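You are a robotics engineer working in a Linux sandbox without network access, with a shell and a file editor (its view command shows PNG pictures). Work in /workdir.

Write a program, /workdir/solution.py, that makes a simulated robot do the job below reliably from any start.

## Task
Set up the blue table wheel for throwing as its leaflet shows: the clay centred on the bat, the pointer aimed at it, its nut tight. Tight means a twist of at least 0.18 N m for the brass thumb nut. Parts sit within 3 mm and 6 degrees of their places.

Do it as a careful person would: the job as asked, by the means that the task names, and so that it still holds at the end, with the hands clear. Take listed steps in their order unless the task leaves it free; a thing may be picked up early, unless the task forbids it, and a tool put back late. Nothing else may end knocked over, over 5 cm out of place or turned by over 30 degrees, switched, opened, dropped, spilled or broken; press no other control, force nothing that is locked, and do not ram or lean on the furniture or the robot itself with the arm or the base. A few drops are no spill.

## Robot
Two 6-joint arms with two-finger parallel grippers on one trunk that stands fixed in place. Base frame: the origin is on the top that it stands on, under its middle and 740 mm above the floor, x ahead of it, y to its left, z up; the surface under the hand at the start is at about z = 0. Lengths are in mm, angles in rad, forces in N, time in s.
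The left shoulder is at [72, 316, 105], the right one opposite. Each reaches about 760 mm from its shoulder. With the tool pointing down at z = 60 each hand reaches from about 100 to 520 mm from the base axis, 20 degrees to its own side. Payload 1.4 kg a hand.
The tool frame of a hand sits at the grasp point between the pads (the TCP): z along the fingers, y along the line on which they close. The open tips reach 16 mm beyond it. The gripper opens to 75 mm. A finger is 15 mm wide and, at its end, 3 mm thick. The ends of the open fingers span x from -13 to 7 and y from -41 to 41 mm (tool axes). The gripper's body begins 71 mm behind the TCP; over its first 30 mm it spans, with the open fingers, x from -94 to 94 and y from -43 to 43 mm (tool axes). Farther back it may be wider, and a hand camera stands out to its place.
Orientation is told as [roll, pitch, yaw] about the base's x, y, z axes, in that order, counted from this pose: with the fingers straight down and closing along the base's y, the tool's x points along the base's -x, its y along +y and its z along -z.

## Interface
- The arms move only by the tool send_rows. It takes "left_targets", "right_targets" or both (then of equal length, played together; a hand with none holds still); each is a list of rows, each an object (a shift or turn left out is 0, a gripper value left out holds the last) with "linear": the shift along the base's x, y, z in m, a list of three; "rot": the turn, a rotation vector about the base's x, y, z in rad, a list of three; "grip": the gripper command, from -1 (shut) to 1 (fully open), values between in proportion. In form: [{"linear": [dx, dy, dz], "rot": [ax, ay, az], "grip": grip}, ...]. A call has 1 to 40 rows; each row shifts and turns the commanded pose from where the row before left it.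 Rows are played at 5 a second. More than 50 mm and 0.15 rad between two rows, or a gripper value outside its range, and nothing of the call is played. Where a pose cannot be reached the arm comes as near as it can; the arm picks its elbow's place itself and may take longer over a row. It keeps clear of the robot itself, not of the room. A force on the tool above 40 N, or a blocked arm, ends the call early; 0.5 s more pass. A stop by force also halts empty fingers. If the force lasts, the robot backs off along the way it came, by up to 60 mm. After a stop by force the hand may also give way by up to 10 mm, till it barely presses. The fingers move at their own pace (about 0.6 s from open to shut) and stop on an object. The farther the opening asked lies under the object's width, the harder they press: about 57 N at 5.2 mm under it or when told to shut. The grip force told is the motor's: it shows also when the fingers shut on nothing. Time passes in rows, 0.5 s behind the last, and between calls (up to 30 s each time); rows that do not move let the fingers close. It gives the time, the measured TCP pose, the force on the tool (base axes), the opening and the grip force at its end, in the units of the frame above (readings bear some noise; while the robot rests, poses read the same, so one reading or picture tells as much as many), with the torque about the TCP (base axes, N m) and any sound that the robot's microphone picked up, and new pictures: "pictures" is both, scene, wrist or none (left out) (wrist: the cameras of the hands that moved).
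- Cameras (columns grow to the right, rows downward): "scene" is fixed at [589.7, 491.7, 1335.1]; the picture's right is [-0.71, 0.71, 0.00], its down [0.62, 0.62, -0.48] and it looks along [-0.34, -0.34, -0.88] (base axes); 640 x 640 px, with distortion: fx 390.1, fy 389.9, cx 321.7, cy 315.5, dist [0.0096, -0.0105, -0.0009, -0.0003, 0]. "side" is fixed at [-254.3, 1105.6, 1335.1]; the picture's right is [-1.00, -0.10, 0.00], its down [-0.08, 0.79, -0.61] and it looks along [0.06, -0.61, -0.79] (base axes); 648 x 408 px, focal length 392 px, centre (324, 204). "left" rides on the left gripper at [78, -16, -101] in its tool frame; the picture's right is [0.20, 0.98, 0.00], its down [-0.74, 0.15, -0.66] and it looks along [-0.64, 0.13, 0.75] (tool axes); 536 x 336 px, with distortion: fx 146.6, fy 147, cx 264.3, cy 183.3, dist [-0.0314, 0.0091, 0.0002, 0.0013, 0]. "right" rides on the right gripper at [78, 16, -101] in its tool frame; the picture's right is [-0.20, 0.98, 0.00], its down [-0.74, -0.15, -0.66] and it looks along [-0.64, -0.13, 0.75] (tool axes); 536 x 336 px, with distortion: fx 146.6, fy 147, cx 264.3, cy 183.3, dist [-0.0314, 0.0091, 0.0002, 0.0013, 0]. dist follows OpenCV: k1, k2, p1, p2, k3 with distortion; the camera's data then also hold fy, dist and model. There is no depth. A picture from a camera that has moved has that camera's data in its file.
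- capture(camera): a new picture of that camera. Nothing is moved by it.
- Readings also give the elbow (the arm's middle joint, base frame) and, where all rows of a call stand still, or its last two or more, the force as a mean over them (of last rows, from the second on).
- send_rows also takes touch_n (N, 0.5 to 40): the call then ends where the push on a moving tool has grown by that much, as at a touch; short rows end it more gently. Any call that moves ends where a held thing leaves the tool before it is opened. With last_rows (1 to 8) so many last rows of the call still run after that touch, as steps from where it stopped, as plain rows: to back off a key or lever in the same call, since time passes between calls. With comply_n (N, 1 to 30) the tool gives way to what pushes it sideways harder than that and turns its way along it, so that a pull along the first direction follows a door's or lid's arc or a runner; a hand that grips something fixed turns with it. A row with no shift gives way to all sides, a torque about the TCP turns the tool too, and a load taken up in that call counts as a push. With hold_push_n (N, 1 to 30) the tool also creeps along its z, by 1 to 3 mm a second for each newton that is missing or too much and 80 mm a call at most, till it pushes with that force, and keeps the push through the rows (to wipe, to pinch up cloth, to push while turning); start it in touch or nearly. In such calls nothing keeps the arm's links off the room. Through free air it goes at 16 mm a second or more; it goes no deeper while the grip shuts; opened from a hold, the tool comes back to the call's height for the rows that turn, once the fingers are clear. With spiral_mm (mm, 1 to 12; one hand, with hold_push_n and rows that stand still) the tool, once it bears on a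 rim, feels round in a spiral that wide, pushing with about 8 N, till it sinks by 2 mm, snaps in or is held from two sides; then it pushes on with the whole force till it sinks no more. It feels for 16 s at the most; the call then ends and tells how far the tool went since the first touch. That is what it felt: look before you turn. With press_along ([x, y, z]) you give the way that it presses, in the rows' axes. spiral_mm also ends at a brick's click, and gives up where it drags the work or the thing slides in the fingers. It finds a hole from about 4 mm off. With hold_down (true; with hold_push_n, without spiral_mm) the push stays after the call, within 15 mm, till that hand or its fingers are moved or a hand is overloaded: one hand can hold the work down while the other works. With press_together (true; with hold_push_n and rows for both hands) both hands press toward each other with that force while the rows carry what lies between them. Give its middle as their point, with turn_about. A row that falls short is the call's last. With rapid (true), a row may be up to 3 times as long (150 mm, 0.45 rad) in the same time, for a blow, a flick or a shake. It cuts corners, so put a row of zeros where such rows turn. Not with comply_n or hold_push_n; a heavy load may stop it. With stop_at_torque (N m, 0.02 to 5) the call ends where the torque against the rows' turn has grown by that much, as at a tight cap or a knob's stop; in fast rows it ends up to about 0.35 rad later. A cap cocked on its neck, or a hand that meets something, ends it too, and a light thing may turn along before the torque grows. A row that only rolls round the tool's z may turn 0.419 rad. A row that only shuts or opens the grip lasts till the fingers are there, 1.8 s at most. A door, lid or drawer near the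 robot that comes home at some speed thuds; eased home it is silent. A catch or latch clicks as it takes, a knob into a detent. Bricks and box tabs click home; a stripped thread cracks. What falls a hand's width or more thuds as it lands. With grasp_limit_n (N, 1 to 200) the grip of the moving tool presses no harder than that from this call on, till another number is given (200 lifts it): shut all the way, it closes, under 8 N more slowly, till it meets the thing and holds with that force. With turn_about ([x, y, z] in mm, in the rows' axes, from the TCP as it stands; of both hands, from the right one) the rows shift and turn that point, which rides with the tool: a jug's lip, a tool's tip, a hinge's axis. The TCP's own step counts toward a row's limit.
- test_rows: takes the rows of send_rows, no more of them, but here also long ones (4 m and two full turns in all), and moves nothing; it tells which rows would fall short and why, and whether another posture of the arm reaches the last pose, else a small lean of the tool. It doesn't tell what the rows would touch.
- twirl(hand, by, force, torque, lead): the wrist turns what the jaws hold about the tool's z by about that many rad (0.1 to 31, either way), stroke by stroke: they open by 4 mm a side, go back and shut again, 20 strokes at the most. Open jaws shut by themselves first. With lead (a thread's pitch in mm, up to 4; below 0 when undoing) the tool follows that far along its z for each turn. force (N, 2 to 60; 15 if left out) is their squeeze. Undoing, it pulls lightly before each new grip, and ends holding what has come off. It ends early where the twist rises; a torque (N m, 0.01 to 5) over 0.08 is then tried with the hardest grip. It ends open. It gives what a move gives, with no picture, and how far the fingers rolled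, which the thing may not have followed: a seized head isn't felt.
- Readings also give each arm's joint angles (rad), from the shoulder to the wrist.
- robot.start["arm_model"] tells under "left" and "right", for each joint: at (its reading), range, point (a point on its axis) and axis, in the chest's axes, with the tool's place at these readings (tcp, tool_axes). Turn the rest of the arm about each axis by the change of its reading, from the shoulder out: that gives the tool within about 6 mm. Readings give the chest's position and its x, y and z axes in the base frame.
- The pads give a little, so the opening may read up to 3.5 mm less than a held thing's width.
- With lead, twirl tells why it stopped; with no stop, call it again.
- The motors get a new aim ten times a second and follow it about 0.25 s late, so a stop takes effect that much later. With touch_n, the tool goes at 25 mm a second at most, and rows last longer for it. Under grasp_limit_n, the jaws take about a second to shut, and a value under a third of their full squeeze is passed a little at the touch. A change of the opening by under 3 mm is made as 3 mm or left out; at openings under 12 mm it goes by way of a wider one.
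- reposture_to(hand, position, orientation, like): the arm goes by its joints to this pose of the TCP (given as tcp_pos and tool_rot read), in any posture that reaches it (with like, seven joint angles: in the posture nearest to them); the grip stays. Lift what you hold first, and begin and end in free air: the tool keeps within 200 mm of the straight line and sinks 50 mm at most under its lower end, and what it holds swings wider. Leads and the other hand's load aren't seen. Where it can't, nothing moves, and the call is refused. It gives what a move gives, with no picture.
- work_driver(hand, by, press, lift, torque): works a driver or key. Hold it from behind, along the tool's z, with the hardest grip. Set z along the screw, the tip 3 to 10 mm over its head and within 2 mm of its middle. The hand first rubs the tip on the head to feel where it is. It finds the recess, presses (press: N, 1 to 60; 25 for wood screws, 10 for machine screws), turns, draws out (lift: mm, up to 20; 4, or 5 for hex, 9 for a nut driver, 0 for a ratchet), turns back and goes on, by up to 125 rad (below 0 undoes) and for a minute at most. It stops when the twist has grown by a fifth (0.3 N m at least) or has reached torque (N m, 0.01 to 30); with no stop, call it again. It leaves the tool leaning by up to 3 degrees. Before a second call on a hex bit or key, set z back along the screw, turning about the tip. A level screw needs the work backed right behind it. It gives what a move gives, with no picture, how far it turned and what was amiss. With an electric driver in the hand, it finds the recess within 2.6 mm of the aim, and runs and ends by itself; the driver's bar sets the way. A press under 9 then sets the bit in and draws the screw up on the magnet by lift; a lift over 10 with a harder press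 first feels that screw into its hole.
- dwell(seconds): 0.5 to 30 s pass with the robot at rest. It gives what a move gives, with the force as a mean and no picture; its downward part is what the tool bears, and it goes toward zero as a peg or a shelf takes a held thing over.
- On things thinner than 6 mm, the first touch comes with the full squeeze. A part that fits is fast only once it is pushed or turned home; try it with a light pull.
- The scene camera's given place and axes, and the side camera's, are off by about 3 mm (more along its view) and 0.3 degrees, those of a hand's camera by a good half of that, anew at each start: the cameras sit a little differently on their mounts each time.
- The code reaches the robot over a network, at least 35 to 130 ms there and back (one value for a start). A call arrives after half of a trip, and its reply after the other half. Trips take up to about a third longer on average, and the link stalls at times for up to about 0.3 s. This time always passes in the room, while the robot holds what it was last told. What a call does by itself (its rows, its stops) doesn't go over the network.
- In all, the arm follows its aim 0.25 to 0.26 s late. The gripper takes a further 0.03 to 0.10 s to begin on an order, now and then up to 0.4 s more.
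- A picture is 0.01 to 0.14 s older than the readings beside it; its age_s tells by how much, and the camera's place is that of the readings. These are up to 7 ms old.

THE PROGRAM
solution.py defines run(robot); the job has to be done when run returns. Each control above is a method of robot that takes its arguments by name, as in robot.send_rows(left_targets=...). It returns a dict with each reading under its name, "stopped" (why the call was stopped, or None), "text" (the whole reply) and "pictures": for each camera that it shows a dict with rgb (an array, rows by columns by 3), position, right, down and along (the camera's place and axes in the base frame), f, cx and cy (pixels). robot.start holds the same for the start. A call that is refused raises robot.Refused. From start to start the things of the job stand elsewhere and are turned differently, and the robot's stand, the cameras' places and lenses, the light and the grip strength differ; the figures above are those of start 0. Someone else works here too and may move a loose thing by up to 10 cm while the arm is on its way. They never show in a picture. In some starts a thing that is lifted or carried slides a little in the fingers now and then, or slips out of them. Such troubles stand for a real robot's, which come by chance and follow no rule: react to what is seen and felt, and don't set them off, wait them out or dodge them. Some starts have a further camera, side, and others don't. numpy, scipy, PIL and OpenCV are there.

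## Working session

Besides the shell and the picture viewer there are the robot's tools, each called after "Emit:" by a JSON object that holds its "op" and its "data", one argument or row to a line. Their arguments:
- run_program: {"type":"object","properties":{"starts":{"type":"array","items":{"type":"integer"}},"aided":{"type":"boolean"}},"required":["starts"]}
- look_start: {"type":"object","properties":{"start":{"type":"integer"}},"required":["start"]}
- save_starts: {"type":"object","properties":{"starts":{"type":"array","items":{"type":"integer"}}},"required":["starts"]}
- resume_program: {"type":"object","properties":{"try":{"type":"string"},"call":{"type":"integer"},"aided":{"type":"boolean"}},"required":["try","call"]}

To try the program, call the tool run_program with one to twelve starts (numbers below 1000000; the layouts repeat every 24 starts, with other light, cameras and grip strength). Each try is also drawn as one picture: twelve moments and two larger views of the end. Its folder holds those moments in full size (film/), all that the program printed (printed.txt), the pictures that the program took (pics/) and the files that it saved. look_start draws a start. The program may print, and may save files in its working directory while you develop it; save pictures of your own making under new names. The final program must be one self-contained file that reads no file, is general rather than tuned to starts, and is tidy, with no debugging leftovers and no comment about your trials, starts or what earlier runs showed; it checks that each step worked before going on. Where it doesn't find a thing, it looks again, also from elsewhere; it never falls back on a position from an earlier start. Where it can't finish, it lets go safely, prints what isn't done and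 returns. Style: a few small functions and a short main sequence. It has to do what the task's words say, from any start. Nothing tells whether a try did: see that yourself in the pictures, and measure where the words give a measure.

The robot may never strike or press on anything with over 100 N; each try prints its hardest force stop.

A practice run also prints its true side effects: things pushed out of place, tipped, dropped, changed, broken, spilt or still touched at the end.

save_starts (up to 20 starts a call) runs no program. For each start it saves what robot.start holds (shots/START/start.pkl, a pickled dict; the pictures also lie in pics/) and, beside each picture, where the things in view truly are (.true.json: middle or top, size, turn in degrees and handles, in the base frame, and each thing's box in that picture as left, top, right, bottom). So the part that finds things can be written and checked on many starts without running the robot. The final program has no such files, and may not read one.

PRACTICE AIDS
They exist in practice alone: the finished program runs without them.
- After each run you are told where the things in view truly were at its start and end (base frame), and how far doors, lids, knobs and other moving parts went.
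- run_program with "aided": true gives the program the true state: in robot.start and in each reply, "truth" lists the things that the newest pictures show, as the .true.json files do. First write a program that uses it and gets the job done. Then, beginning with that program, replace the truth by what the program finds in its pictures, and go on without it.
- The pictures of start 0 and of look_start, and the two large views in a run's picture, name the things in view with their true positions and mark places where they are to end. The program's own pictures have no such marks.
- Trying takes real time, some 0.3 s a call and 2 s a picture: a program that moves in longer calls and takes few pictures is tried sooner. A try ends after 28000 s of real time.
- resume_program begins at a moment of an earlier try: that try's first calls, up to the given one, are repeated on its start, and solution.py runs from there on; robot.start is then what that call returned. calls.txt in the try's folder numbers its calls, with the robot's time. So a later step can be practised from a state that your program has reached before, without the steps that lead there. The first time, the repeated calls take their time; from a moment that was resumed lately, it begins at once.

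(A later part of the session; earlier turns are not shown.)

```bash
cd /workdir && cat src/50_vision.py src/60_arm.py
```

```text
# --------------------------------------------------------------------- vision

SEEN = 0.35  # the least share of a thing's edges that must be found in a picture
THERE = 0.45  # the share that shows it to be still in its place
FOUND = 0.52  # and to be in a new one
SWELL = 1.0  # pixels
BLURS = (8, 8, 5, 3, 2, 2, 1)


def gradients(image):
    return [cv2.Sobel(np.float32(image), -1, *order, scale=1 / 8) for order in ((1, 0), (0, 1))]


def gain_for(picture):
    """The factor that brings a camera's edges to a standard strength."""
    return float(70 / np.percentile(norm(np.dstack(gradients(picture['rgb'])), axis=2), 98))


def unhidden(eye, points, bodies):
    """Which of the points none of the bodies hides from the eye."""
    seen = np.ones(len(points), bool)
    for body in bodies:
        to_body = inv(body.pose)
        seen[seen] = ~body.shape.hides(place(to_body, eye), place(to_body, points[seen]))
    return seen


def search(sights, T, moves, doubt, blurs=BLURS):
    """Breeds from some motions of a body at T the one that brings its edges onto those in the pictures."""
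    chance, firm = np.random.default_rng(0), inv(doubt)
    sights = [(view, E[::len(E) // 120 + 1]) for view, E in sights if len(E)]
    stiffness = sum(view.stiffness(E, T) for view, E in sights) / len(sights)
    for r in blurs:
        score = sum(view.nearness(E, T, moves, r) for view, E in sights) / len(sights) - 0.003 * (moves @ firm * moves).sum(1)
        best = moves[np.argsort(-score)[:60]]
        spread = np.linalg.cholesky(inv(4 * firm + stiffness / (0.3 * r) ** 2))
        moves = np.vstack([best, np.repeat(best, 14, 0) + chance.normal(size=(840, 6)) @ spread.T])
    return score.max(), best[0]


class Match(NamedTuple):
    fit: float      # the share of the edges in sight that were found
    support: float  # how many these are
    pose: np.ndarray
    move: np.ndarray
    information: np.ndarray
    pull: np.ndarray


class View:
    """A picture, with the camera's body and the things that may block its sight."""

    def __init__(self, picture, gain, camera, hand, things, balls):
        self.gain, self.camera, self.hand, self.things, self.balls = gain, camera, hand, things, balls
        self.image = picture['rgb'].astype(np.float32)
        self.size = np.array(self.image.shape[1::-1])
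        self.focal = np.array([picture['f'], picture.get('fy', picture['f'])])
        self.centre = np.array([picture['cx'], picture['cy']])
        self.dist = [float(k) for k in picture.get('dist', np.zeros(5))]
        self.unexplained = np.ones(self.image.shape[:2], np.float32)

    def pixels(self, points):
        """Where points, given in the camera's frame, lie in the picture."""
        depth = np.maximum(points[..., 2], 1e-3)
        x, y = (points[..., 0] / depth).clip(-3, 3), (points[..., 1] / depth).clip(-3, 3)
        k1, k2, p1, p2, k3 = self.dist
        r = np.minimum(x * x + y * y, 5)
        gain = 1 + r * (k1 + r * (k2 + r * k3))
        return np.stack([x * gain + 2 * p1 * x * y + p2 * (r + 2 * x * x),
                         y * gain + p1 * (r + 2 * y * y) + 2 * p2 * x * y], -1) * self.focal + self.centre

    def covers(self, uv):
        return ((uv > 2) & (uv < self.size - 3)).all(-1)

    def in_sight(self, body, points):
        """Which of the points, given in the base frame, are in the picture and not hidden by another body."""
        camera = self.camera.pose
        Q = place(inv(camera), points)
        seen = self.covers(self.pixels(Q)) & (Q[:, 2] > 20)
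        for ball in self.balls[norm(self.balls[:, :3] - camera[:3, 3], axis=1) < norm(Q, axis=1).max(initial=0) + 40]:
            seen &= ~crosses(camera[:3, 3], points, ball[:3], ball[3])
        seen[seen] = unhidden(camera[:3, 3], points[seen], [other for other in self.hand + self.things if other is not body])
        return seen

    def edges(self, body, T, alone=False):
        """The creases and outlines that are in sight with the body at T."""
        E, eye = body.shape.edges, place(inv(T), self.camera.pose[:3, 3])
        rays = eye - E[:, :3]
        E = E[((E[:, 6:9] * E[:, 9:]).sum(1) < 0.6) | ((rays * E[:, 6:9]).sum(1) * (rays * E[:, 9:]).sum(1) < 0)]
        E = E if alone else E[self.in_sight(body, place(T, E[:, :3]))]
        return E[~body.shape.hides(eye, E[:, :3])] if body.shape.grow < 0 else E

    def project(self, E, T):
        """The edges' pixels, normals and weights, and how a motion of their body shifts the pixels."""
        T = inv(self.camera.pose) @ T
        Q = place(T, E[:, :3])
        uv = self.pixels(Q)
        along = self.pixels(Q + E[:, 3:6] @ T[:3, :3].T) - uv
        slope = np.stack([(self.pixels(Q + 0.1 * axis) - uv) * 10 for axis in T[:3, :3].T], 2)
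        return (uv, unit(along) @ [[0, 1], [-1, 0]], np.minimum(norm(along, axis=1), 2.5) / 2.5,
                np.concatenate([slope, np.cross(E[:, None, :3], slope)], 2))

    def edge_maps(self):
        """For each blur and each of eight directions: how near each pixel is to such an edge."""
        gx, gy = gradients(self.image * self.gain)
        xx, xy, yy = [(a * b).sum(2) for a, b in ((gx, gx), (gx, gy), (gy, gy))]
        power = [c * c * xx + 2 * c * s * xy + s * s * yy for c, s in np.float32([np.cos(turns(16)), np.sin(turns(16))]).T[:8]]
        strength = [self.unexplained * p / (p + 50) * (p / (xx + yy + 1)) ** 3 for p in power]
        return {r: np.array([cv2.GaussianBlur(cv2.dilate(s, np.ones((r | 1, r | 1))), (0, 0), r / 2) -
                             0.6 * cv2.blur(cv2.dilate(s, np.ones((r | 1, r | 1))), (31, 31)) for s in strength])
                for r in set(BLURS)}

    def blank_known(self):
        """Keeps the known things' edges, and all of those that have none, out of the edge maps."""
        for body in self.things:
            u, v = self.project(self.edges(body, body.pose), body.pose)[0].round().astype(int).T
            self.unexplained[v, u] = 0
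            for solid in body.shape.solids * (not len(body.shape.edges)):
                Q = place(inv(self.camera.pose) @ body.pose, solid.edges[:, :3])
                Q = Q[Q[:, 2] > 0.35 * np.abs(Q[:, :2]).max(1)]
                if len(Q):
                    cv2.fillConvexPoly(self.unexplained, cv2.convexHull(np.int32(self.pixels(Q))), 0)
        self.unexplained = cv2.erode(self.unexplained, np.ones((4, 4)))

    def stiffness(self, E, T):
        """The mean square by which a motion of the body shifts its edges across themselves."""
        _, across, weight, J = self.project(E, T)
        J = np.einsum('ni,nij->nj', across, J)
        return J.T * weight @ J / weight.sum()

    def nearness(self, E, T, moves, blur):
        """For each motion of the body: how near its edges come to like ones in the picture."""
        weight, T = self.project(E, T)[2], inv(self.camera.pose) @ T
        turned = np.float32(Rotation.from_rotvec(-moves[:, 3:]).as_matrix() @ T[:3, :3].T)
        Q = np.float32(E[:, :3]) @ turned + np.float32(place(T, moves[:, None, :3]))
        uv = self.pixels(Q)
        along = self.pixels(Q + np.float32(E[:, 3:6]) @ turned) - uv
        way = np.int32(np.arctan2(along[..., 1], along[..., 0]) * 8 / np.pi + 12.5) % 8
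        u, v = [np.int32(uv[..., k] + 0.5).clip(0, self.size[k] - 1) for k in (0, 1)]
        return (self.edge_maps[blur][way, v, u] * self.covers(uv)) @ weight / weight.sum()

    def nearest_edge(self, uv, across, reach):
        """The distance across to the likeliest edge at each pixel, and the edge's strength."""
        s = np.arange(-reach.max() - 1, reach.max() + 1.1, 0.5)
        grid, along = uv[:, None] + across[:, None] * s[:, None], across[:, None, ::-1] * [1, -1]
        profile = sum(cv2.remap(self.image, np.float32(grid + k * along), None, cv2.INTER_CUBIC,
                                borderMode=cv2.BORDER_REPLICATE) for k in (-0.9, 0, 0.9)) / 3
        slope = norm(profile[:, 2:] - profile[:, :-2], axis=2) * self.gain
        a, b, c = slope[:, :-2], slope[:, 1:-1], slope[:, 2:]
        where = s[2:-2] + 0.25 * (c - a) / np.maximum(2 * b - a - c, 1e-6)
        b = b * ((b > a) & (b >= c) & (np.abs(where) < reach[:, None]))
        best = np.arange(len(uv)), (np.minimum(b, 25) * np.exp(-(s[2:-2] / reach[:, None]) ** 2)).argmax(1)
        return where[best] * (b[best] > 0), b[best] ** 2 / (b[best] ** 2 + 100)

    def refine(self, body, move, doubt, reaches):
        """Fits the body to the nearest edges, starting from a motion of it."""
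        for k, reach in enumerate(reaches):
            T = body.pose @ step(move)
            if k % 4 == 0:
                E = self.edges(body, T)
            if len(E) < 6:
                return Match(0.0, 0.0, T, move, np.zeros((6, 6)), np.zeros(6))
            uv, across, length, J = self.project(E, T)
            J = np.einsum('ni,nij->nj', across, J)
            reach = 1.6 + np.minimum(2.5 * np.sqrt((J @ doubt * J).sum(1)), reach)
            miss, strength = self.nearest_edge(uv, across, reach)
            weight = length * strength / ((0.3 * reach) ** 2 + miss ** 2)
            # Blur makes a thing look stouter or slimmer, which must not be taken for its distance.
            swell = (unit(J[:, :3]) * unit(E[:, 6:9] + E[:, 9:])).sum(1)
            J = J - np.outer(swell, swell * weight @ J) / (swell ** 2 @ weight + 1 / SWELL ** 2)
            information, pull = J.T * weight @ J, J.T * weight @ miss
            last, move = move, np.linalg.solve(inv(doubt) + information, pull + information @ move)
        fit = np.average(strength * (np.abs(miss) < 0.9), weights=length)
        # Errors that many edges share set a floor under what one picture can tell.
        ray, size = place(inv(T), self.camera.pose[:3, 3]) - body.shape.middle, norm(uv.std(0)) + 1
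        floor = np.diag([0.08 ** 2] * 3 + [(0.15 / size) ** 2] * 3)
        floor[:3, :3] += np.outer(ray, ray) * (0.25 / size) ** 2
        A = adjoint(pose(body.shape.middle)) * max(1, 0.75 / (fit + 0.01)) ** 3
        soften = inv(np.eye(6) + information @ A @ floor @ A.T)
        return Match(fit, fit * length.sum(), T, last, soften @ information, soften @ pull)

    def match(self, body, thorough):
        """The best fit near the body's pose; a thorough one also tries farther off."""
        A = body.motion_against(self.camera)
        doubt = A @ body.belief.cov @ A.T + 1e-4 * np.diag(SURPRISE ** 2)
        best = self.refine(body, np.zeros(6), doubt, (8, 6, 4, 3, 2, 1, 0.5, 0))
        if thorough and 0 < best.fit < 0.85:
            doubt = 2 * doubt + body.spread(*body.slack)
            moves = np.random.default_rng(0).normal(size=(2000, 6)) @ np.linalg.cholesky(doubt).T
            _, move = search([(self, self.edges(body, body.pose))], body.pose, moves, doubt)
            other = self.refine(body, move, doubt, (2, 2, 1, 1, 0.5, 0))
            if other.support > best.support and other.fit > best.fit + (0.15 if body.held else 0.04):
                if body.parent and other.fit > best.fit + 0.15:
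                    body.loosen(*body.slack)
                return other
        return best

    def observe(self, body, thorough=False, match=None):
        """Corrects the belief by the body's edges; gives the share of them that fits."""
        match, belief = match or self.match(body, thorough), body.belief
        if match.fit > SEEN:
            prior, seen = belief.mean.copy(), inv(self.camera.pose) @ match.pose
            for _ in range(3):
                A = body.motion_against(self.camera)
                gain = belief.cov @ A.T @ inv(np.eye(6) + match.information @ A @ belief.cov @ A.T)
                error = offset(np.eye(4), inv(body.pose) @ self.camera.pose @ seen) + A @ (belief.mean - prior)
                belief.mean = prior + gain @ (match.pull + match.information @ error)
            cov = belief.cov - gain @ match.information @ A @ belief.cov
            belief.cov = (cov + cov.T) / 2
        return match.fit


# ------------------------------------------------------------------- the arms

PLAY = np.array([0.0025, 0.002, 0.002, 0.003, 0.004, 0.004])
# Joint offsets, sag for each N m, play, and the shift and turn of the arm's foot and of its tool.
MODEL_SIGMA = np.r_[[0.01, 0.01, 0.015, 0.025, 0.035, 0.035], [0.001, 0.002, 0.004, 0.012, 0.012, 0.012], PLAY,
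                    [2, 2, 1.5, 0.01, 0.015, 0.005], [2, 2, 2, 0.01, 0.01, 0.015]]
NO_LOAD = (0, 0, 0), 0.0


def rows_along(poses, grip):
    rows = [offset(A, B) for A, B in zip(poses, poses[1:])]
    return [dict(linear=list(v[:3] / 1000), rot=list(v[3:]), **({} if grip is None else {'grip': grip})) for v in rows]


def grip_for(opening):
    return None if opening is None else float(np.clip(opening / 37.5 - 1, -1, 1))


def least_gap(points, solids):
    return min([points[:, 2].min()] + [solid.gap(place(to_solid, points)).min() for to_solid, _, solid in solids])


def room(balls, solids, spare=0.0):
    """The least gap from the balls to the table and the solids, as a share of the gap that they need."""
    points, size, need = balls[:, :3], balls[:, 3], 0.5 + balls[:, 3] / 3 + spare
    least = ((points[:, 2] - size) / need).min()
    for entry in solids:
        if isinstance(entry, np.ndarray):
            gap = (cdist(points, entry[:, :3]) - entry[:, 3]).min(1)
            least = min(least, ((gap - size) / need).min())
            continue
        to_solid, middle, solid = entry
        near = norm(points - middle, axis=1) < solid.radius + size + need
        if near.any():
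            least = min(least, ((solid.gap(place(to_solid, points[near])) - size[near]) / need[near]).min())
    return min(least, 1.0)


class Arm:
    """An arm and its hand. Its pose is where the tool truly is, its reading what the motors tell."""

    def __init__(self, cell, side):
        self.cell, self.side, self.belief = cell, side, cell.belief
        self.chain = Chain(1 if side == 'right' else -1)
        self.index = self.belief.add(MODEL_SIGMA)
        self.hold, self.payload, self.q, self.balked = None, NO_LOAD, np.zeros(6), []
        self.fingers = {s: Body(self.belief, np.eye(4), parent=self, shape=FINGERS[s], name='finger') for s in FINGERS}
        self.palm = Body(self.belief, np.eye(4), parent=self, shape=PALM, name='palm')
        self.read(cell.robot.start)
        picture = cell.robot.start['pictures'][side]
        camera = pose(picture['position'])
        camera[:3, :3] = Rotation.from_matrix(np.transpose([picture[k] for k in ('right', 'down', 'along')])).as_matrix()
        self.camera = Body(self.belief, inv(self.reading) @ camera, [1.7] * 3 + [0.003] * 3, self)
        self.gain, self.parked = gain_for(picture), self.bulk(self.lookout(-25 * self.chain.sign))

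    def read(self, reply):
        self.reading = pose(reply[self.side + '_tcp_pos'], Rotation.from_euler('xyz', reply[self.side + '_tool_rot']).as_rotvec()) @ DOWN
        self.opening, self.force = reply[self.side + '_grip_width'], np.array(reply[self.side + '_contact_force'])
        self.twist = reply[self.side + '_wrist_torque'][2]
        q, _ = self.chain.joints(self.reading)
        self.belief.fade(self.index[12:18], np.exp(-np.abs(q - self.q) / 0.15), PLAY)
        self.q, self.frames = q, self.chain.frames(q)
        self.loads = self.chain.loads(self.frames, self.payload)
        for side, finger in self.fingers.items():
            finger.T = pose(side * self.opening / 2 * Y)

    def true_pose(self, q, loads):
        offsets, sag, play, foot, tip = self.belief.mean[self.index].reshape(5, 6)
        return step(foot) @ self.chain.frames(q + offsets + sag * loads + play)[6] @ step(tip)

    @property
    def pose(self):
        return self.true_pose(self.q, self.loads)

    def jacobian(self):
        J, screws = np.zeros((6, len(self.belief.mean))), self.chain.screws(self.frames)
        J[:, self.index] = np.hstack([screws, screws * self.loads, screws, np.eye(6), adjoint(self.pose)])
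        return J

    def aim(self, T):
        """The reading at which the tool truly is at T."""
        A = T
        for _ in range(3):
            q, _ = self.chain.joints(A)
            frames = self.chain.frames(q)
            A = frames[6] @ inv(self.true_pose(q, self.chain.loads(frames, self.payload))) @ T
        return A

    def balls(self, frames=None, T=None, opening=None):
        """Balls that fill the arm and its hand, as they are or with the tool at T."""
        frames, T = (self.frames, self.pose) if frames is None else (frames, T)
        hand = place_balls(T, hand_balls(round(self.opening if opening is None else opening), self.chain.sign))
        return np.vstack([hand] + [place_balls(frames[k], balls) for k, balls in ARM_BALLS.items()])

    def lookout(self, azimuth, out=0.0):
        """The frames with the hand high over the top and its camera looking down."""
        return self.chain.frames(np.array([self.chain.sign * azimuth * DEG, out, 1.25 - out, 1.5, np.pi / 2, 0]))

    def bulk(self, frames):
        """Balls that the other arm keeps out of when this one stands so."""
        upper_arm = place_balls(frames[1], np.array([(0, 0, z, 40) for z in range(0, 300, 66)]))
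        return np.vstack([self.balls(frames, frames[6], 75)[-17:], upper_arm]) + [0, 0, 0, 65]

    @property
    def other(self):
        return next(arm for arm in self.cell.arms if arm is not self)

    @property
    def held(self):
        return [thing for thing in self.cell.things if thing.parent is self]

    def ease(self, T, opening, solids):
        """How well the arm can stand with its tool at T: 1 is in comfort, below 0 not at all."""
        q, margin = self.chain.joints(T)
        if -0.05 < margin < 0.25:
            q, margin = self.chain.joints(self.aim(T))
        if margin < 0.03:
            return margin - 0.03
        balls = self.balls(self.chain.frames(q), T, opening)
        from_foot = norm(place(T, self.camera.T[:3, 3])[:2] - self.chain.links[0, :2])
        ease = min((margin - 0.03) / 0.15, max(0.1, from_foot / 50 - 1.7), room(balls, solids + [self.other.parked]))
        return ease * 0.3 ** sum(apart(T, other) < 20 for other in self.balked)

    def travel(self, T, opening=None):
        """Goes to the true pose T in an arc by the joints, clear of everything."""
        for _ in range(3):
            stopped = self.send([self.chain.frames(q)[6] for q in self.route(T, opening)[1:]], opening)['stopped']
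            if norm(offset(self.pose, T)[:3]) < 18:
                return
        self.balked.append(T)
        raise Failed(f'the {self.side} arm was held up on its way ({stopped or "out of reach"})')

    def route(self, T, opening):
        """The lowest arc that has room."""
        solids, best = self.cell.solids(self.held) + [self.other.bulk(self.other.frames)], (-np.inf, None)
        for knots in self.detours(self.aim(T)):
            path = self.arc(knots)
            best = max(best, (self.clearance(path, opening, solids), path), key=lambda b: b[0])
            if best[0] > 0.85:
                break
        if best[0] < -0.1:
            self.balked.append(T)
            raise Failed(f'no clear way for the {self.side} arm')
        log('   route', round(best[0], 2), max(self.chain.frames(q)[6][2, 3] for q in best[1]).round())
        return best[1]

    def detours(self, reading):
        """Fours of postures that span ever higher ways to a reading: first over both ends, then with the arm drawn in."""
        chance, (goal, _) = np.random.default_rng(0), self.chain.joints(reading)
        for rise in np.linspace(0, 300, 50):
            over = [self.chain.joints(lifted(T, rise * chance.uniform(0.3, 1)))[0] for T in (self.reading, reading)]
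            yield np.array([self.q, *over, goal])
        for rise in np.linspace(0.2, 1.6, 100):
            high = np.r_[chance.uniform([-0.7, 0.7, 1.0], [0.3, 1.3, 1.5]), np.pi / 2]
            knots = self.q + np.outer([0, *chance.uniform([0, 0.7], [0.3, 1]), 1], goal - self.q)
            knots[1:3, 1:5] += rise * chance.uniform(0.3, 1, (2, 1)) * (high - knots[1:3, 1:5])
            yield knots

    def arc(self, knots):
        """Postures along the curve that four postures span, a row apart, slow at both ends."""
        def curve(n):
            t = np.linspace(0, 1, n + 1)[:, None]
            t = t - 0.7 * np.sin(2 * np.pi * t) / (2 * np.pi)
            blend = np.hstack([(1 - t) ** 3, 3 * t * (1 - t) ** 2, 3 * t * t * (1 - t), t ** 3])
            return (blend @ knots).clip(LOWER + 0.01, UPPER - 0.01)
        poses = [self.chain.frames(q)[6] for q in curve(12)]
        steps = np.array([offset(A, B) for A, B in zip(poses, poses[1:])])
        return curve(int(12 * max(norm(steps[:, :3], axis=1).max() / 40, norm(steps[:, 3:], axis=1).max() / 0.125)) + 2)

    def clearance(self, path, opening, solids):
        """The room for the arm and its load along a path; it needs more, the farther it is from the ends."""
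        frames = [self.chain.frames(q) for q in path]
        load = [np.c_[place(part.local, part.shape.points), np.zeros(len(part.shape.points))] for part in self.held]
        balls, spare = [], []
        for row, (q, F) in enumerate(zip(path[1:], frames[1:])):
            T = self.true_pose(q, self.chain.loads(F, self.payload))
            away = min(apart(F[6], end[6]) for end in (frames[0], frames[-1]))
            balls.append(np.vstack([self.balls(F, T, opening if row > 1 else None)] + [place_balls(T, b) for b in load]))
            spare.append(np.full(len(balls[-1]), min(0.35 * away, 20)))
        return room(np.vstack(balls), solids, np.concatenate(spare))

    def call(self, control, **options):
        reply = getattr(self.cell.robot, control)(**options)
        for arm in self.cell.arms:
            arm.read(reply)
        return reply

    def send(self, readings, opening=None, **options):
        """Goes through these readings, a row to each; gives the last reply."""
        rows = rows_along([self.reading, *readings], grip_for(opening))
        for k in range(0, len(rows), 40):
            reply = self.call('send_rows', **{self.side + '_targets': rows[k:k + 40]}, **options)
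            if self.held and (self.opening < self.hold.grasp.width / 2 or 'left the tool' in (reply['stopped'] or '')):
                raise Lost(self.held[0], 'slipped out of the fingers')
            if reply['stopped']:
                break
        return reply

    def move(self, T, opening=None, pace=25, **options):
        """Goes straight to the true pose T, by pace mm a row."""
        v = offset(self.reading, self.aim(T))
        n = int(max(norm(v[:3]) / pace, norm(v[3:]) / 0.12)) + 1
        return self.send([shifted(self.reading, v * (k + 1) / n) for k in range(n)], opening, **options)

    def reach(self, T, within=0.7, **options):
        """Moves to T and takes up what the soft joints leave undone."""
        for share in (1, 0.7, 0.6, 0.6, 0.5):
            reply = self.move(between(self.pose, T, share), **options)
            if reply['stopped'] or norm(offset(self.pose, T) * [1, 1, 0.6, 40, 40, 40]) < within:
                break
        return reply

    def grip(self, opening, **options):
        return self.send([self.reading], opening, **options)

    def frozen(self):
        """The camera, the palm and the fingers, tied to the present posture."""
        still, bodies = copy.copy(self), [copy.copy(body) for body in (self.camera, self.palm, *self.fingers.values())]
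        for body in bodies:
            body.parent = still
        return bodies

    def view(self, picture=None):
        picture = picture or self.grip(None, pictures='wrist')['pictures'][self.side]
        (camera, *hand), others = self.frozen(), self.other.balls()
        return View(picture, self.gain, camera, hand + self.other.frozen()[2:], self.cell.things, others[others[:, 3] > 8])

    def look(self, *wanted, view=None):
        """Takes a picture and learns from all that it shows; gives how well each thing fits."""
        view = view or self.view()
        if self.opening > 60 and not self.held:
            for finger in view.hand[1:3]:
                view.observe(finger)
        eye = self.camera.pose[:3, 3]
        near = [b for b in self.cell.things if b not in wanted and norm(b.pose[:3, 3] - eye) < 450 + b.shape.radius]
        return {body: view.observe(body, body in wanted) for body in [*wanted, *near]}
```

```bash
cd /workdir && cat src/70_cell.py src/75_grasps.py
```

```text
# ------------------------------------------------------------ finding the parts

NO_EDGES = np.zeros((0, 12))
# What stands round the wheel and must be left alone: its leaflet, the other kit and that kit's leaflet.
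BENCH = Shape(Solid(np.vstack([block(110, 216, 0, 0, 316), block(36, 216, 285, 285, 390)])),
              *[Solid(rod(24, 0, top, x, -500)) for x, top in ((-120, 11), (-42, 11), (36, 11), (115, 39))],
              Solid(block(140, 35, 0, 75, 0, -595)), Solid(block(160, 100, 0, 200, 0, -750)),
              Solid(np.vstack([block(120, 220, 0, 0, 296, -760), block(40, 220, 290, 290, 376, -760)])), edges=NO_EDGES)
TRUNK = Shape(Solid(block(40, 40, 0, 900)), *[Solid(points) for y in (300, -300) for points in
                                               (block(40, 105, 0, 12, 60, y), rod(45, 0, 160, 60, y))], edges=NO_EDGES)
REST = Shape(Solid(block(42, 55, -28, -0.5)), edges=NO_EDGES)
IN_RACK = [('pin', (-50, 0, 30)), ('pin', (-5, 0, 30)), ('post', (45, 0, 4))]
GRID = 3
TONES = np.array([(1 / 3, 1 / 3, 1 / 3), (1, -1.22, 0.22), (0.133, 1.133, -0.867)])


class Looks(NamedTuple):
    """How a part shows on the top. Colours are brightness, redness and yellowness against the top's."""
    colour: tuple
    spread: tuple
    level: float          # the height of its outline over its origin
    headings: np.ndarray  # those that look different
    feet: tuple = (0,)    # the heights at which it may lie


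LOOKS = {
    'wheel': Looks((-0.2, -0.62, -0.76), (1, 0.35, 0.4), DECK, np.arange(-40, 41, 10) * DEG),
    'pan': Looks((0.5, -0.115, -0.16), (0.9, 0.06, 0.18), 20, turns(24)),
    'head': Looks((0.6, -0.13, -0.22), (0.6, 0.06, 0.15), 20, turns(18) / 2),
    'bat': Looks((-0.3, 0.6, -0.16), (1, 0.3, 0.3), 9, turns(18) / 2, (28, 0)),
    'rack': Looks((0.3, 0, 0.16), (0.45, 0.06, 0.1), 30, turns(36)),
    'pointer': Looks((-1.3, -0.05, -0.85), (0.9, 0.3, 0.45), 7, turns(36)),
    'ball': Looks((-0.1, -0.08, 0.25), (0.8, 0.045, 0.15), 22, turns(1)),
    'nut': Looks((-0.45, -0.08, 0.8), (0.8, 0.25, 0.45), 10, turns(1)),
}


@functools.lru_cache
def stencil(name, heading):
    """Weights that are positive on a part's outline from above and negative round it."""
    shape, gap = SHAPES[name], round(LOOKS[name].level / 2.5 / GRID)
    n = int(norm(shape.points[:, :2], axis=1).max() / GRID) + gap + 4
    points = np.stack(np.mgrid[-n:n + 1, -n:n + 1, -1:0], -1).reshape(-1, 3) * GRID @ spin(heading)[:3, :3]
    inside = shape.hides(3000 * Z, points).reshape(2 * n + 1, -1)
    away = cv2.distanceTransform(np.uint8(~inside), cv2.DIST_L2, 5)
    ring = (away > gap) & (away <= gap + 3)
    return inside / inside.sum() - 0.8 * ring / ring.sum()


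def plane(level):
    """A grid of points at one height over the top."""
    x, y = np.mgrid[20:780:GRID, -520:950:GRID]
    return np.stack([x, y, np.full(x.shape, level)], -1)


def sharpness(view, points):
    """How well the picture shows these points of the top; 0 where something known hides the top."""
    eye = view.camera.pose[:3, 3]
    rays = points.reshape(-1, 3) - eye
    weight = (-rays[:, 2] * 500 ** 2 / norm(rays, axis=1) ** 3) ** 2
    weight *= (rays[:, 2] < 0) & (weight > 0.03)
    weight[weight > 0] *= view.in_sight(None, eye + (rays * (0.5 - eye[2]) / rays[:, 2:])[weight > 0])
    return np.minimum(weight, 2).reshape(points.shape[:-1])


def tones(view, points):
    uv = np.float32(view.pixels(place(inv(view.camera.pose), points)))
    return np.log(cv2.remap(view.image, uv, None, cv2.INTER_LINEAR) + 8) @ TONES.T


def top_colour(view):
    points = plane(0)[::4, ::4]
    seen, colour = tones(view, points)[sharpness(view, points) > 0], np.array([4.45, 0.18, 2.46])
    for width in (0.07, 0.06, 0.04, 0.04):
        alike = (np.abs(seen - colour) < [1, width, 2 * width]).all(1)
        colour = np.median(seen[alike], 0) if alike.any() else colour
    return colour


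def guesses(views, name):
    """The few poses at which a part's outline covers its colour best, each with its score."""
    looks, maps = LOOKS[name], []
    for foot in looks.feet:
        points, likeness, total = plane(foot + looks.level), 0, 0.05
        for view in views:
            weight = cv2.resize(sharpness(view, points[1::3, 1::3]), points.shape[1::-1])
            off = (tones(view, points) - top_colour(view) - looks.colour) / looks.spread
            likeness += weight * np.exp(-np.square(np.square(off)).sum(2))
            total += weight
        maps.append([cv2.filter2D(np.float32(likeness / total), -1, stencil(name, a), borderType=cv2.BORDER_CONSTANT)
                     for a in looks.headings])
    scores = np.array(maps)
    least = max(0.15, 0.75 * scores.max())
    for _ in range(4):
        f, k, i, j = np.unravel_index(scores.argmax(), scores.shape)
        if scores[f, k, i, j] > least:
            yield pose([*points[i, j, :2], looks.feet[f]], looks.headings[k] * Z), scores[f, k, i, j]
        scores[f, np.cos(looks.headings - looks.headings[k]) > 0.95, max(i - 6, 0):i + 7, max(j - 6, 0):j + 7] = 0


class Cell:
    """The robot, the things that it has seen and those that it still misses."""

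    def __init__(self, robot):
        self.robot, self.belief = robot, Belief()
        self.things = [Body(self.belief, np.eye(4), shape=TRUNK)]
        self.arms = [Arm(self, side) for side in ('left', 'right')]
        self.missing = [Body(self.belief, None, np.ones(6), shape=SHAPES[name], name=name)
                        for name in ('wheel', 'head', 'pan', 'pan', 'bat', 'rack', 'pointer', 'ball', 'nut')]

    def named(self, name):
        return [thing for thing in self.things if thing.name == name]

    def solids(self, without=()):
        posed = [(thing.pose, solid) for thing in self.things if thing not in without for solid in thing.shape.solids]
        return [(inv(T), place(T, solid.middle), solid) for T, solid in posed]

    def seek(self, views):
        """Looks for the missing parts in these pictures."""
        sigma = [6, 6, 0.2, 0.002, 0.002, 0.12]
        for part in list(self.missing):
            if part.name != 'wheel' and not self.named('wheel'):
                break
            best = 0, None, []
            for T, score in guesses(views, part.name):
                part.put(T, sigma)
                worth = {view: sharpness(view, place(T, part.shape.points)).mean() for view in views}
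                good = sorted([view for view in views if worth[view] > 0.1 * max(worth.values())], key=worth.get)[::-1]
                fit = np.mean([view.match(part, True).fit for view in good[:2]] or 0)
                log('      cand', part.name, show(T), round(score, 2), round(fit, 2), len(good))
                if fit > (0.2 if part.name == 'ball' else 0.45):
                    best = max(best, (fit + score, T, good), key=lambda b: b[0])
            if best[0]:
                part.put(best[1], sigma)
                first, *rest = best[2]
                match = first.match(part, True)
                part.loosen([50, 50, 0, 0, 0, 0.3], part.pose)
                first.observe(part, match=match)
                for view in rest:
                    view.observe(part, True)
                self.enter(part)

    def enter(self, part):
        """Adds a part that was found, and what goes with it."""
        self.missing.remove(part)
        self.things.append(part)
        if part.name == 'wheel':
            self.things.append(Body(self.belief, np.eye(4), parent=part, shape=BENCH))
        if part.name == 'bat' and part.pose[2, 3] > 20:
            self.things.append(Body(self.belief, part.pose, shape=REST, name='rest'))
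        if part.name == 'rack':
            part.shape = SHAPES['bare rack']
            self.things += [Body(self.belief, pose(at), [0.5, 0.5, 0.2, 0.01, 0.01, 0.03], part, SHAPES[name], name)
                            for name, at in IN_RACK]

    def ground(self, points):
        """The height of the parts that lie at each of these points of the top."""
        height, parts = np.zeros(len(points)), [thing for thing in self.things if thing.name]
        for rise in 2.0 ** np.arange(7, -2, -1):
            height += rise * ~unhidden(1e5 * Z, points + np.outer(height + rise, Z), parts)
        return height

    def bears(self, part, T, within):
        """Whether the part could lie at T: on the top or on another part, and inside nothing."""
        points, fixed = place(T, part.shape.points), [thing for thing in self.things if not thing.name]
        return least_gap(points, self.solids()) > -within and least_gap(points, self.solids(fixed)) < within

    def levelled(self, part, T, lie):
        """The pose near T at which the part lies level so."""
        middle, (x, y, _) = place(T, part.shape.middle), (T @ inv(lie))[:3, 0]
        T = pose(middle * [1, 1, 0], np.arctan2(y, x) * Z) @ pose(-place(lie, part.shape.middle) * [1, 1, 0]) @ lie
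        points = place(T, part.shape.points)
        return lifted(T, np.percentile(self.ground(points * [1, 1, 0]), 85))

    def hunt(self, part, lies, views, point, reach):
        """The likeliest poses for a part that lies about a point in one of several ways, level or not."""
        chance, size, found = np.random.default_rng(0), part.shape.radius, []
        tilt = 0.25 if size > 50 else 0.03
        spots = chance.normal(size=(30000, 3)) * [reach, reach, 0]
        spots[:, 2] = self.ground(point + spots + chance.normal(size=spots.shape) * [size / 3, size / 3, 0])
        for lie, heading in itertools.product(lies, turns(12)):
            level = pose(point, heading * Z) @ pose(-place(lie, part.shape.middle) * [1, 1, 0])
            T, A = level @ lie, adjoint(inv(lie))
            shifts = spots[chance.integers(len(spots), size=min(150 * reach, 9000))] @ level[:3, :3]
            leans = chance.normal(size=(len(shifts), 3)) * [tilt * size, tilt, tilt] * chance.integers(2, size=(len(shifts), 1))
            moves = np.c_[shifts + leans[:, :1] * Z, leans[:, 1:], chance.uniform(-0.27, 0.27, len(shifts))] @ A.T
            doubt = A * np.square([2 * reach, 2 * reach, 150, tilt, tilt, 0.3]) @ A.T
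            score, move = search([(view, view.edges(part, T, alone=True)) for view in views], T, moves, doubt,
                                 [r for r in BLURS[:-1] if r < max(4, size / 5)])
            found.append((score, T @ step(move), lie))
        return [(T, lie) for _, T, lie in sorted(found, key=lambda f: -f[0]) if self.bears(part, T, 12)]


# --------------------------------------------------------------------- grasps

PAD = np.array([(7.1, 0, -40), (7.1, 0, 16), (-3.5, 0, 16), (-53, 0, -40)])


def pinch(point, heading, tilt, depth, lean=0.0):
    """The tool with its pads centred on a point and reaching some depth below it."""
    outline = place(tool((0, 0, 0), 0, tilt), PAD)
    low = outline[:, 2].argmin()
    z = outline[low, 2] + depth
    x = np.mean([np.interp(z, side[:, 2], side[:, 0]) for side in (outline[low::-1], outline[low:])])
    return pose(point, heading * Z) @ spin(lean, X) @ tool((-x, 0, -z), 0, tilt)


class Grasp(NamedTuple):
    tool: np.ndarray   # in the part's frame
    askew: np.ndarray  # the same before the fingers have lined the part up
    point: np.ndarray  # between the pads
    width: float
    cost: float
    lie: np.ndarray    # how the part rests when it is taken so


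# The ways in which a part may rest on a level face.
UPRIGHT = np.eye(4)
ROD_SIDE, PIN_OVER = pose(6 * Z, np.pi / 2 * Y), pose(10 * Z, np.pi * Y)
NUT_SIDE, NUT_OVER = pose(13.2 * Z, np.pi / 2 * Y), pose(14.2 * Z, np.pi * Y)
POINTER_END, POINTER_OVER = pose(11 * Z, -np.pi / 2 * Y), pose(14.8 * Z, np.pi * X)
POINTER_SIDES = [pose(11 * Z, side * np.pi / 2 * X) for side in (1, -1)]
STEEP = range(-40, 56, 5)
SKEWS = -0.2, -0.1, 0.1, 0.2


def grasps(spots, width, depth, tilts, best_tilt, lie=UPRIGHT, skews=()):
    """All pinches at the spots (point, heading, lean, cost) of a part that rests so."""
    found = []
    for (point, heading, lean, cost), tilt, skew in itertools.product(spots, tilts, (0, *skews)):
        point = np.array(point, float)
        T = inv(lie) @ pinch(place(lie, point), heading, tilt * DEG, depth, lean)
        askew = pose(point + abs(skew) * width / 2 * lie[2, 2] * Z, skew * X) @ pose(-point) @ T
        found.append(Grasp(T, askew, point, width, cost + abs(tilt - best_tilt) / 120 + 0.8 * abs(skew) ** 0.5, lie))
    return found


def around(point, n, first=0.0, cost=0.0):
    return [(point, first + a, 0, cost) for a in turns(n)]


class Kind(NamedTuple):
    """How a part is handled."""
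    grasps: list
    gap: float       # from each open finger to the part
    force: float     # the most that it is squeezed with
    mass: float
    symmetry: int    # how many turns about its axis look the same
    sink: float      # how far it goes down onto its seat
    waits: tuple = (UPRIGHT,)  # how it may be put down between two grasps


KINDS = {
    'pan': Kind(grasps([((118.6 * np.cos(a), 118.6 * np.sin(a), 32), a + side * np.pi / 2, side * 0.185, abs(a - np.pi / 2) / 3)
                        for a in np.arange(30, 151, 10) * DEG for side in (1, -1)], 3.8, 14, range(-10, 51, 10), 15),
                12, 200, 0.15, 1, 16),
    'head': Kind(grasps(around((0, 0, 20), 2, np.pi / 2), 51, 10, range(0, 51, 5), 20), 8.5, 200, 0.4, 2, 18),
    'pin': Kind(grasps(around((0, 0, 5), 24), 12, 3, range(0, 61, 10), 10) +
                grasps(around((0, 0, 8), 2) + around((0, 0, 10.5), 2, 0, 0.1), 12, 4, STEEP, -30, ROD_SIDE, (-0.5, -0.25, 0.25, 0.5)) +
                grasps(around((0, 0, 3), 24), 12, 4.5, STEEP, 45, PIN_OVER), 9, 200, 0, 24, 12, (ROD_SIDE,)),
    'bat': Kind(grasps(around((69.5, 0, 9), 2, np.pi / 2) + around((-69.5, 0, 9), 2, np.pi / 2), 17, 7.5, range(-5, 56, 5), 15),
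                7.5, 200, 0.2, 2, 10),
    'ball': Kind(grasps(around((0, 0, 19), 24), 52, 8, range(0, 51, 10), 15), 12, 6, 0.12, 24, 0),
    'post': Kind(grasps([spot for z in (50, 65, 80, 100) for spot in around((0, 0, z), 4, 0, z / 400)], 12, 10, range(30, 81, 5), 45) +
                 grasps([spot for z in (60, 80, 100) for spot in around((0, 0, z), 2, 0, z / 400)], 12, 4, STEEP, -20,
                        ROD_SIDE, (-0.3, 0.3)), 19, 200, 0.05, 4, 30, (ROD_SIDE,)),
    'pointer': Kind(grasps(around((0, 0, 8), 2), 22, 5.5, range(-10, 56, 5), 20, skews=SKEWS) +
                    grasps([spot for x in (30, 45, 60) for spot in around((x, 0, 5), 2, 0, x / 150)], 12, 3.5, range(-10, 56, 5), 20,
                           skews=SKEWS) +
                    grasps(around((40, 0, 5), 2), 12, 4, range(-60, 41, 5), -40, POINTER_END) +
                    grasps(around((45, 0, 5), 2), 12, 4, STEEP, 0, POINTER_OVER) +
                    [g for lie in POINTER_SIDES for g in grasps(around((45, 0, 5), 2), 9, 4, STEEP, 0, lie)],
                    8, 200, 0.02, 1, 26, (UPRIGHT, POINTER_END)),
    'nut': Kind(grasps(around((0, 0, 8.5), 24), 26.4, 4.5, range(10, 56, 5), 25) +
                grasps(around((0, 0, 9.5), 2), 26.4, 4.5, STEEP, -30, NUT_SIDE) +
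                grasps(around((0, 0, 8), 24), 26.4, 3.5, STEEP, 45, NUT_OVER), 10, 200, 0.05, 24, 4.5, (UPRIGHT, NUT_SIDE)),
}


def lies_of(name):
    return list({id(grasp.lie): grasp.lie for grasp in KINDS[name].grasps}.values()) if name in KINDS else [UPRIGHT]


def backed_off(T, name):
    """Where the open hand waits before it takes a part, and goes after it has let go."""
    return lifted(T, 10) @ pose(-50 * Z) if name == 'post' else lifted(T, 50 if name == 'ball' else 32)


def like(T, name):
    return [T @ spin(a) for a in turns(KINDS[name].symmetry)]


def drop_at(spot):
    """A part that is not upright may be let go this far over the top."""
    return 0 if spot[2, 2] > 0.9 else 10


class Hold(NamedTuple):
    merit: float
    arm: Arm
    grasp: Grasp
    opening: float


class Planner:
    """Chooses the hand and the grasp for a part."""

    def __init__(self, cell, part):
        self.cell, self.part, self.kind = cell, part, KINDS[part.name]
        self.solids, self.known = cell.solids([part]), {}

    def ease(self, hold, T, rise):
        if T[2, 2] > 0 or abs(T[2, 1]) > 0.7:
            return -1.0
        key = hold.arm.side, hold.opening, rise, (T.round(2) + 0.0).tobytes()
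            ease = 1.0
            for at in (T, lifted(T, max(rise + 7, 16)), backed_off(T, self.part.name)):
                if ease > 0:
                    ease = min(ease, hold.arm.ease(at, hold.opening, self.solids))
            self.known[key] = ease

    def sift(self, holds, poses, rise, taking=False):
        """Those of the holds that also serve at one of the poses, best first."""
        rated = [(hold, max(self.ease(hold, T @ (hold.grasp.askew if taking else hold.grasp.tool), rise) for T in poses)) for hold in holds]
        return sorted([hold._replace(merit=min(hold.merit, ease - hold.grasp.cost)) for hold, ease in rated if ease > 0],
                      key=lambda hold: -hold.merit)

    def holds(self, lie):
        gap = self.kind.gap if lie is UPRIGHT else 7
        return [Hold(1 - grasp.cost, arm, grasp, grasp.width + 2 * gap)
                for grasp in self.kind.grasps if grasp.lie is lie for arm in self.cell.arms]

    def plan(self, T, seats, detour=True):
        """(merit, hold, spot): the hold for the part at T, and where to put it down if it can't go to a seat in one."""
        now = max(lies_of(self.part.name), key=lambda lie: (T @ inv(lie))[2, 2])
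        first = self.sift(self.holds(now), [T], self.kind.sink * (now is UPRIGHT), taking=True)
        best = max([(hold.merit, hold, None) for hold in self.sift(first, seats, self.kind.sink)[:1]] + [(-9, None, None)],
                   key=lambda way: way[0])
        for lie in self.kind.waits:
            if best[0] < 0.3 and first and (lie is UPRIGHT or now is not UPRIGHT):
                last = self.sift([hold for hold in self.holds(lie) if hold.merit > 0.3], seats, self.kind.sink)[:24]
                for spot in self.spots(lie):
                    onward = self.sift(last, [spot], 0)
                    hither = onward and onward[0].merit - 0.35 > best[0] and self.bring(first[:30 if lie is now else 120], spot)
                    if hither and min(hither[0].merit, onward[0].merit) - 0.35 > best[0]:
                        best = min(hither[0].merit, onward[0].merit) - 0.35, hither[0], spot
        for spot in self.spots(now, *self.kind.waits) if detour and first and best[1] is None else ():
            hither = self.bring(first[:60], spot)
            if hither and self.plan(spot, seats, False)[0] > -0.3:
                return hither[0].merit, hither[0], spot
        return best

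    def bring(self, holds, spot):
        return self.sift(holds, like(lifted(spot, drop_at(spot)), self.part.name), 0)

    def spots(self, *lies):
        """Free places round the wheel where the part may wait."""
        wheel = self.cell.named('wheel')[0].pose
        for lie, (x, y) in itertools.product(lies, ((0, 220), (-100, -235), (-40, -215), (-30, 290))):
            centred = pose(-place(lie, self.part.shape.middle) * [1, 1, 0]) @ lie
            for heading in turns(24)[:24 // self.kind.symmetry] if lie is UPRIGHT else turns(12):
                spot = pose(place(wheel, np.array([x, y, 0])) * [1, 1, 0], heading * Z) @ centred
                if self.is_free(spot):
                    yield spot

    def is_free(self, spot):
        points = place(lifted(spot, 16), self.part.shape.points)
        return room(np.c_[points, np.zeros(len(points))], self.solids, 15) > 0.95
```

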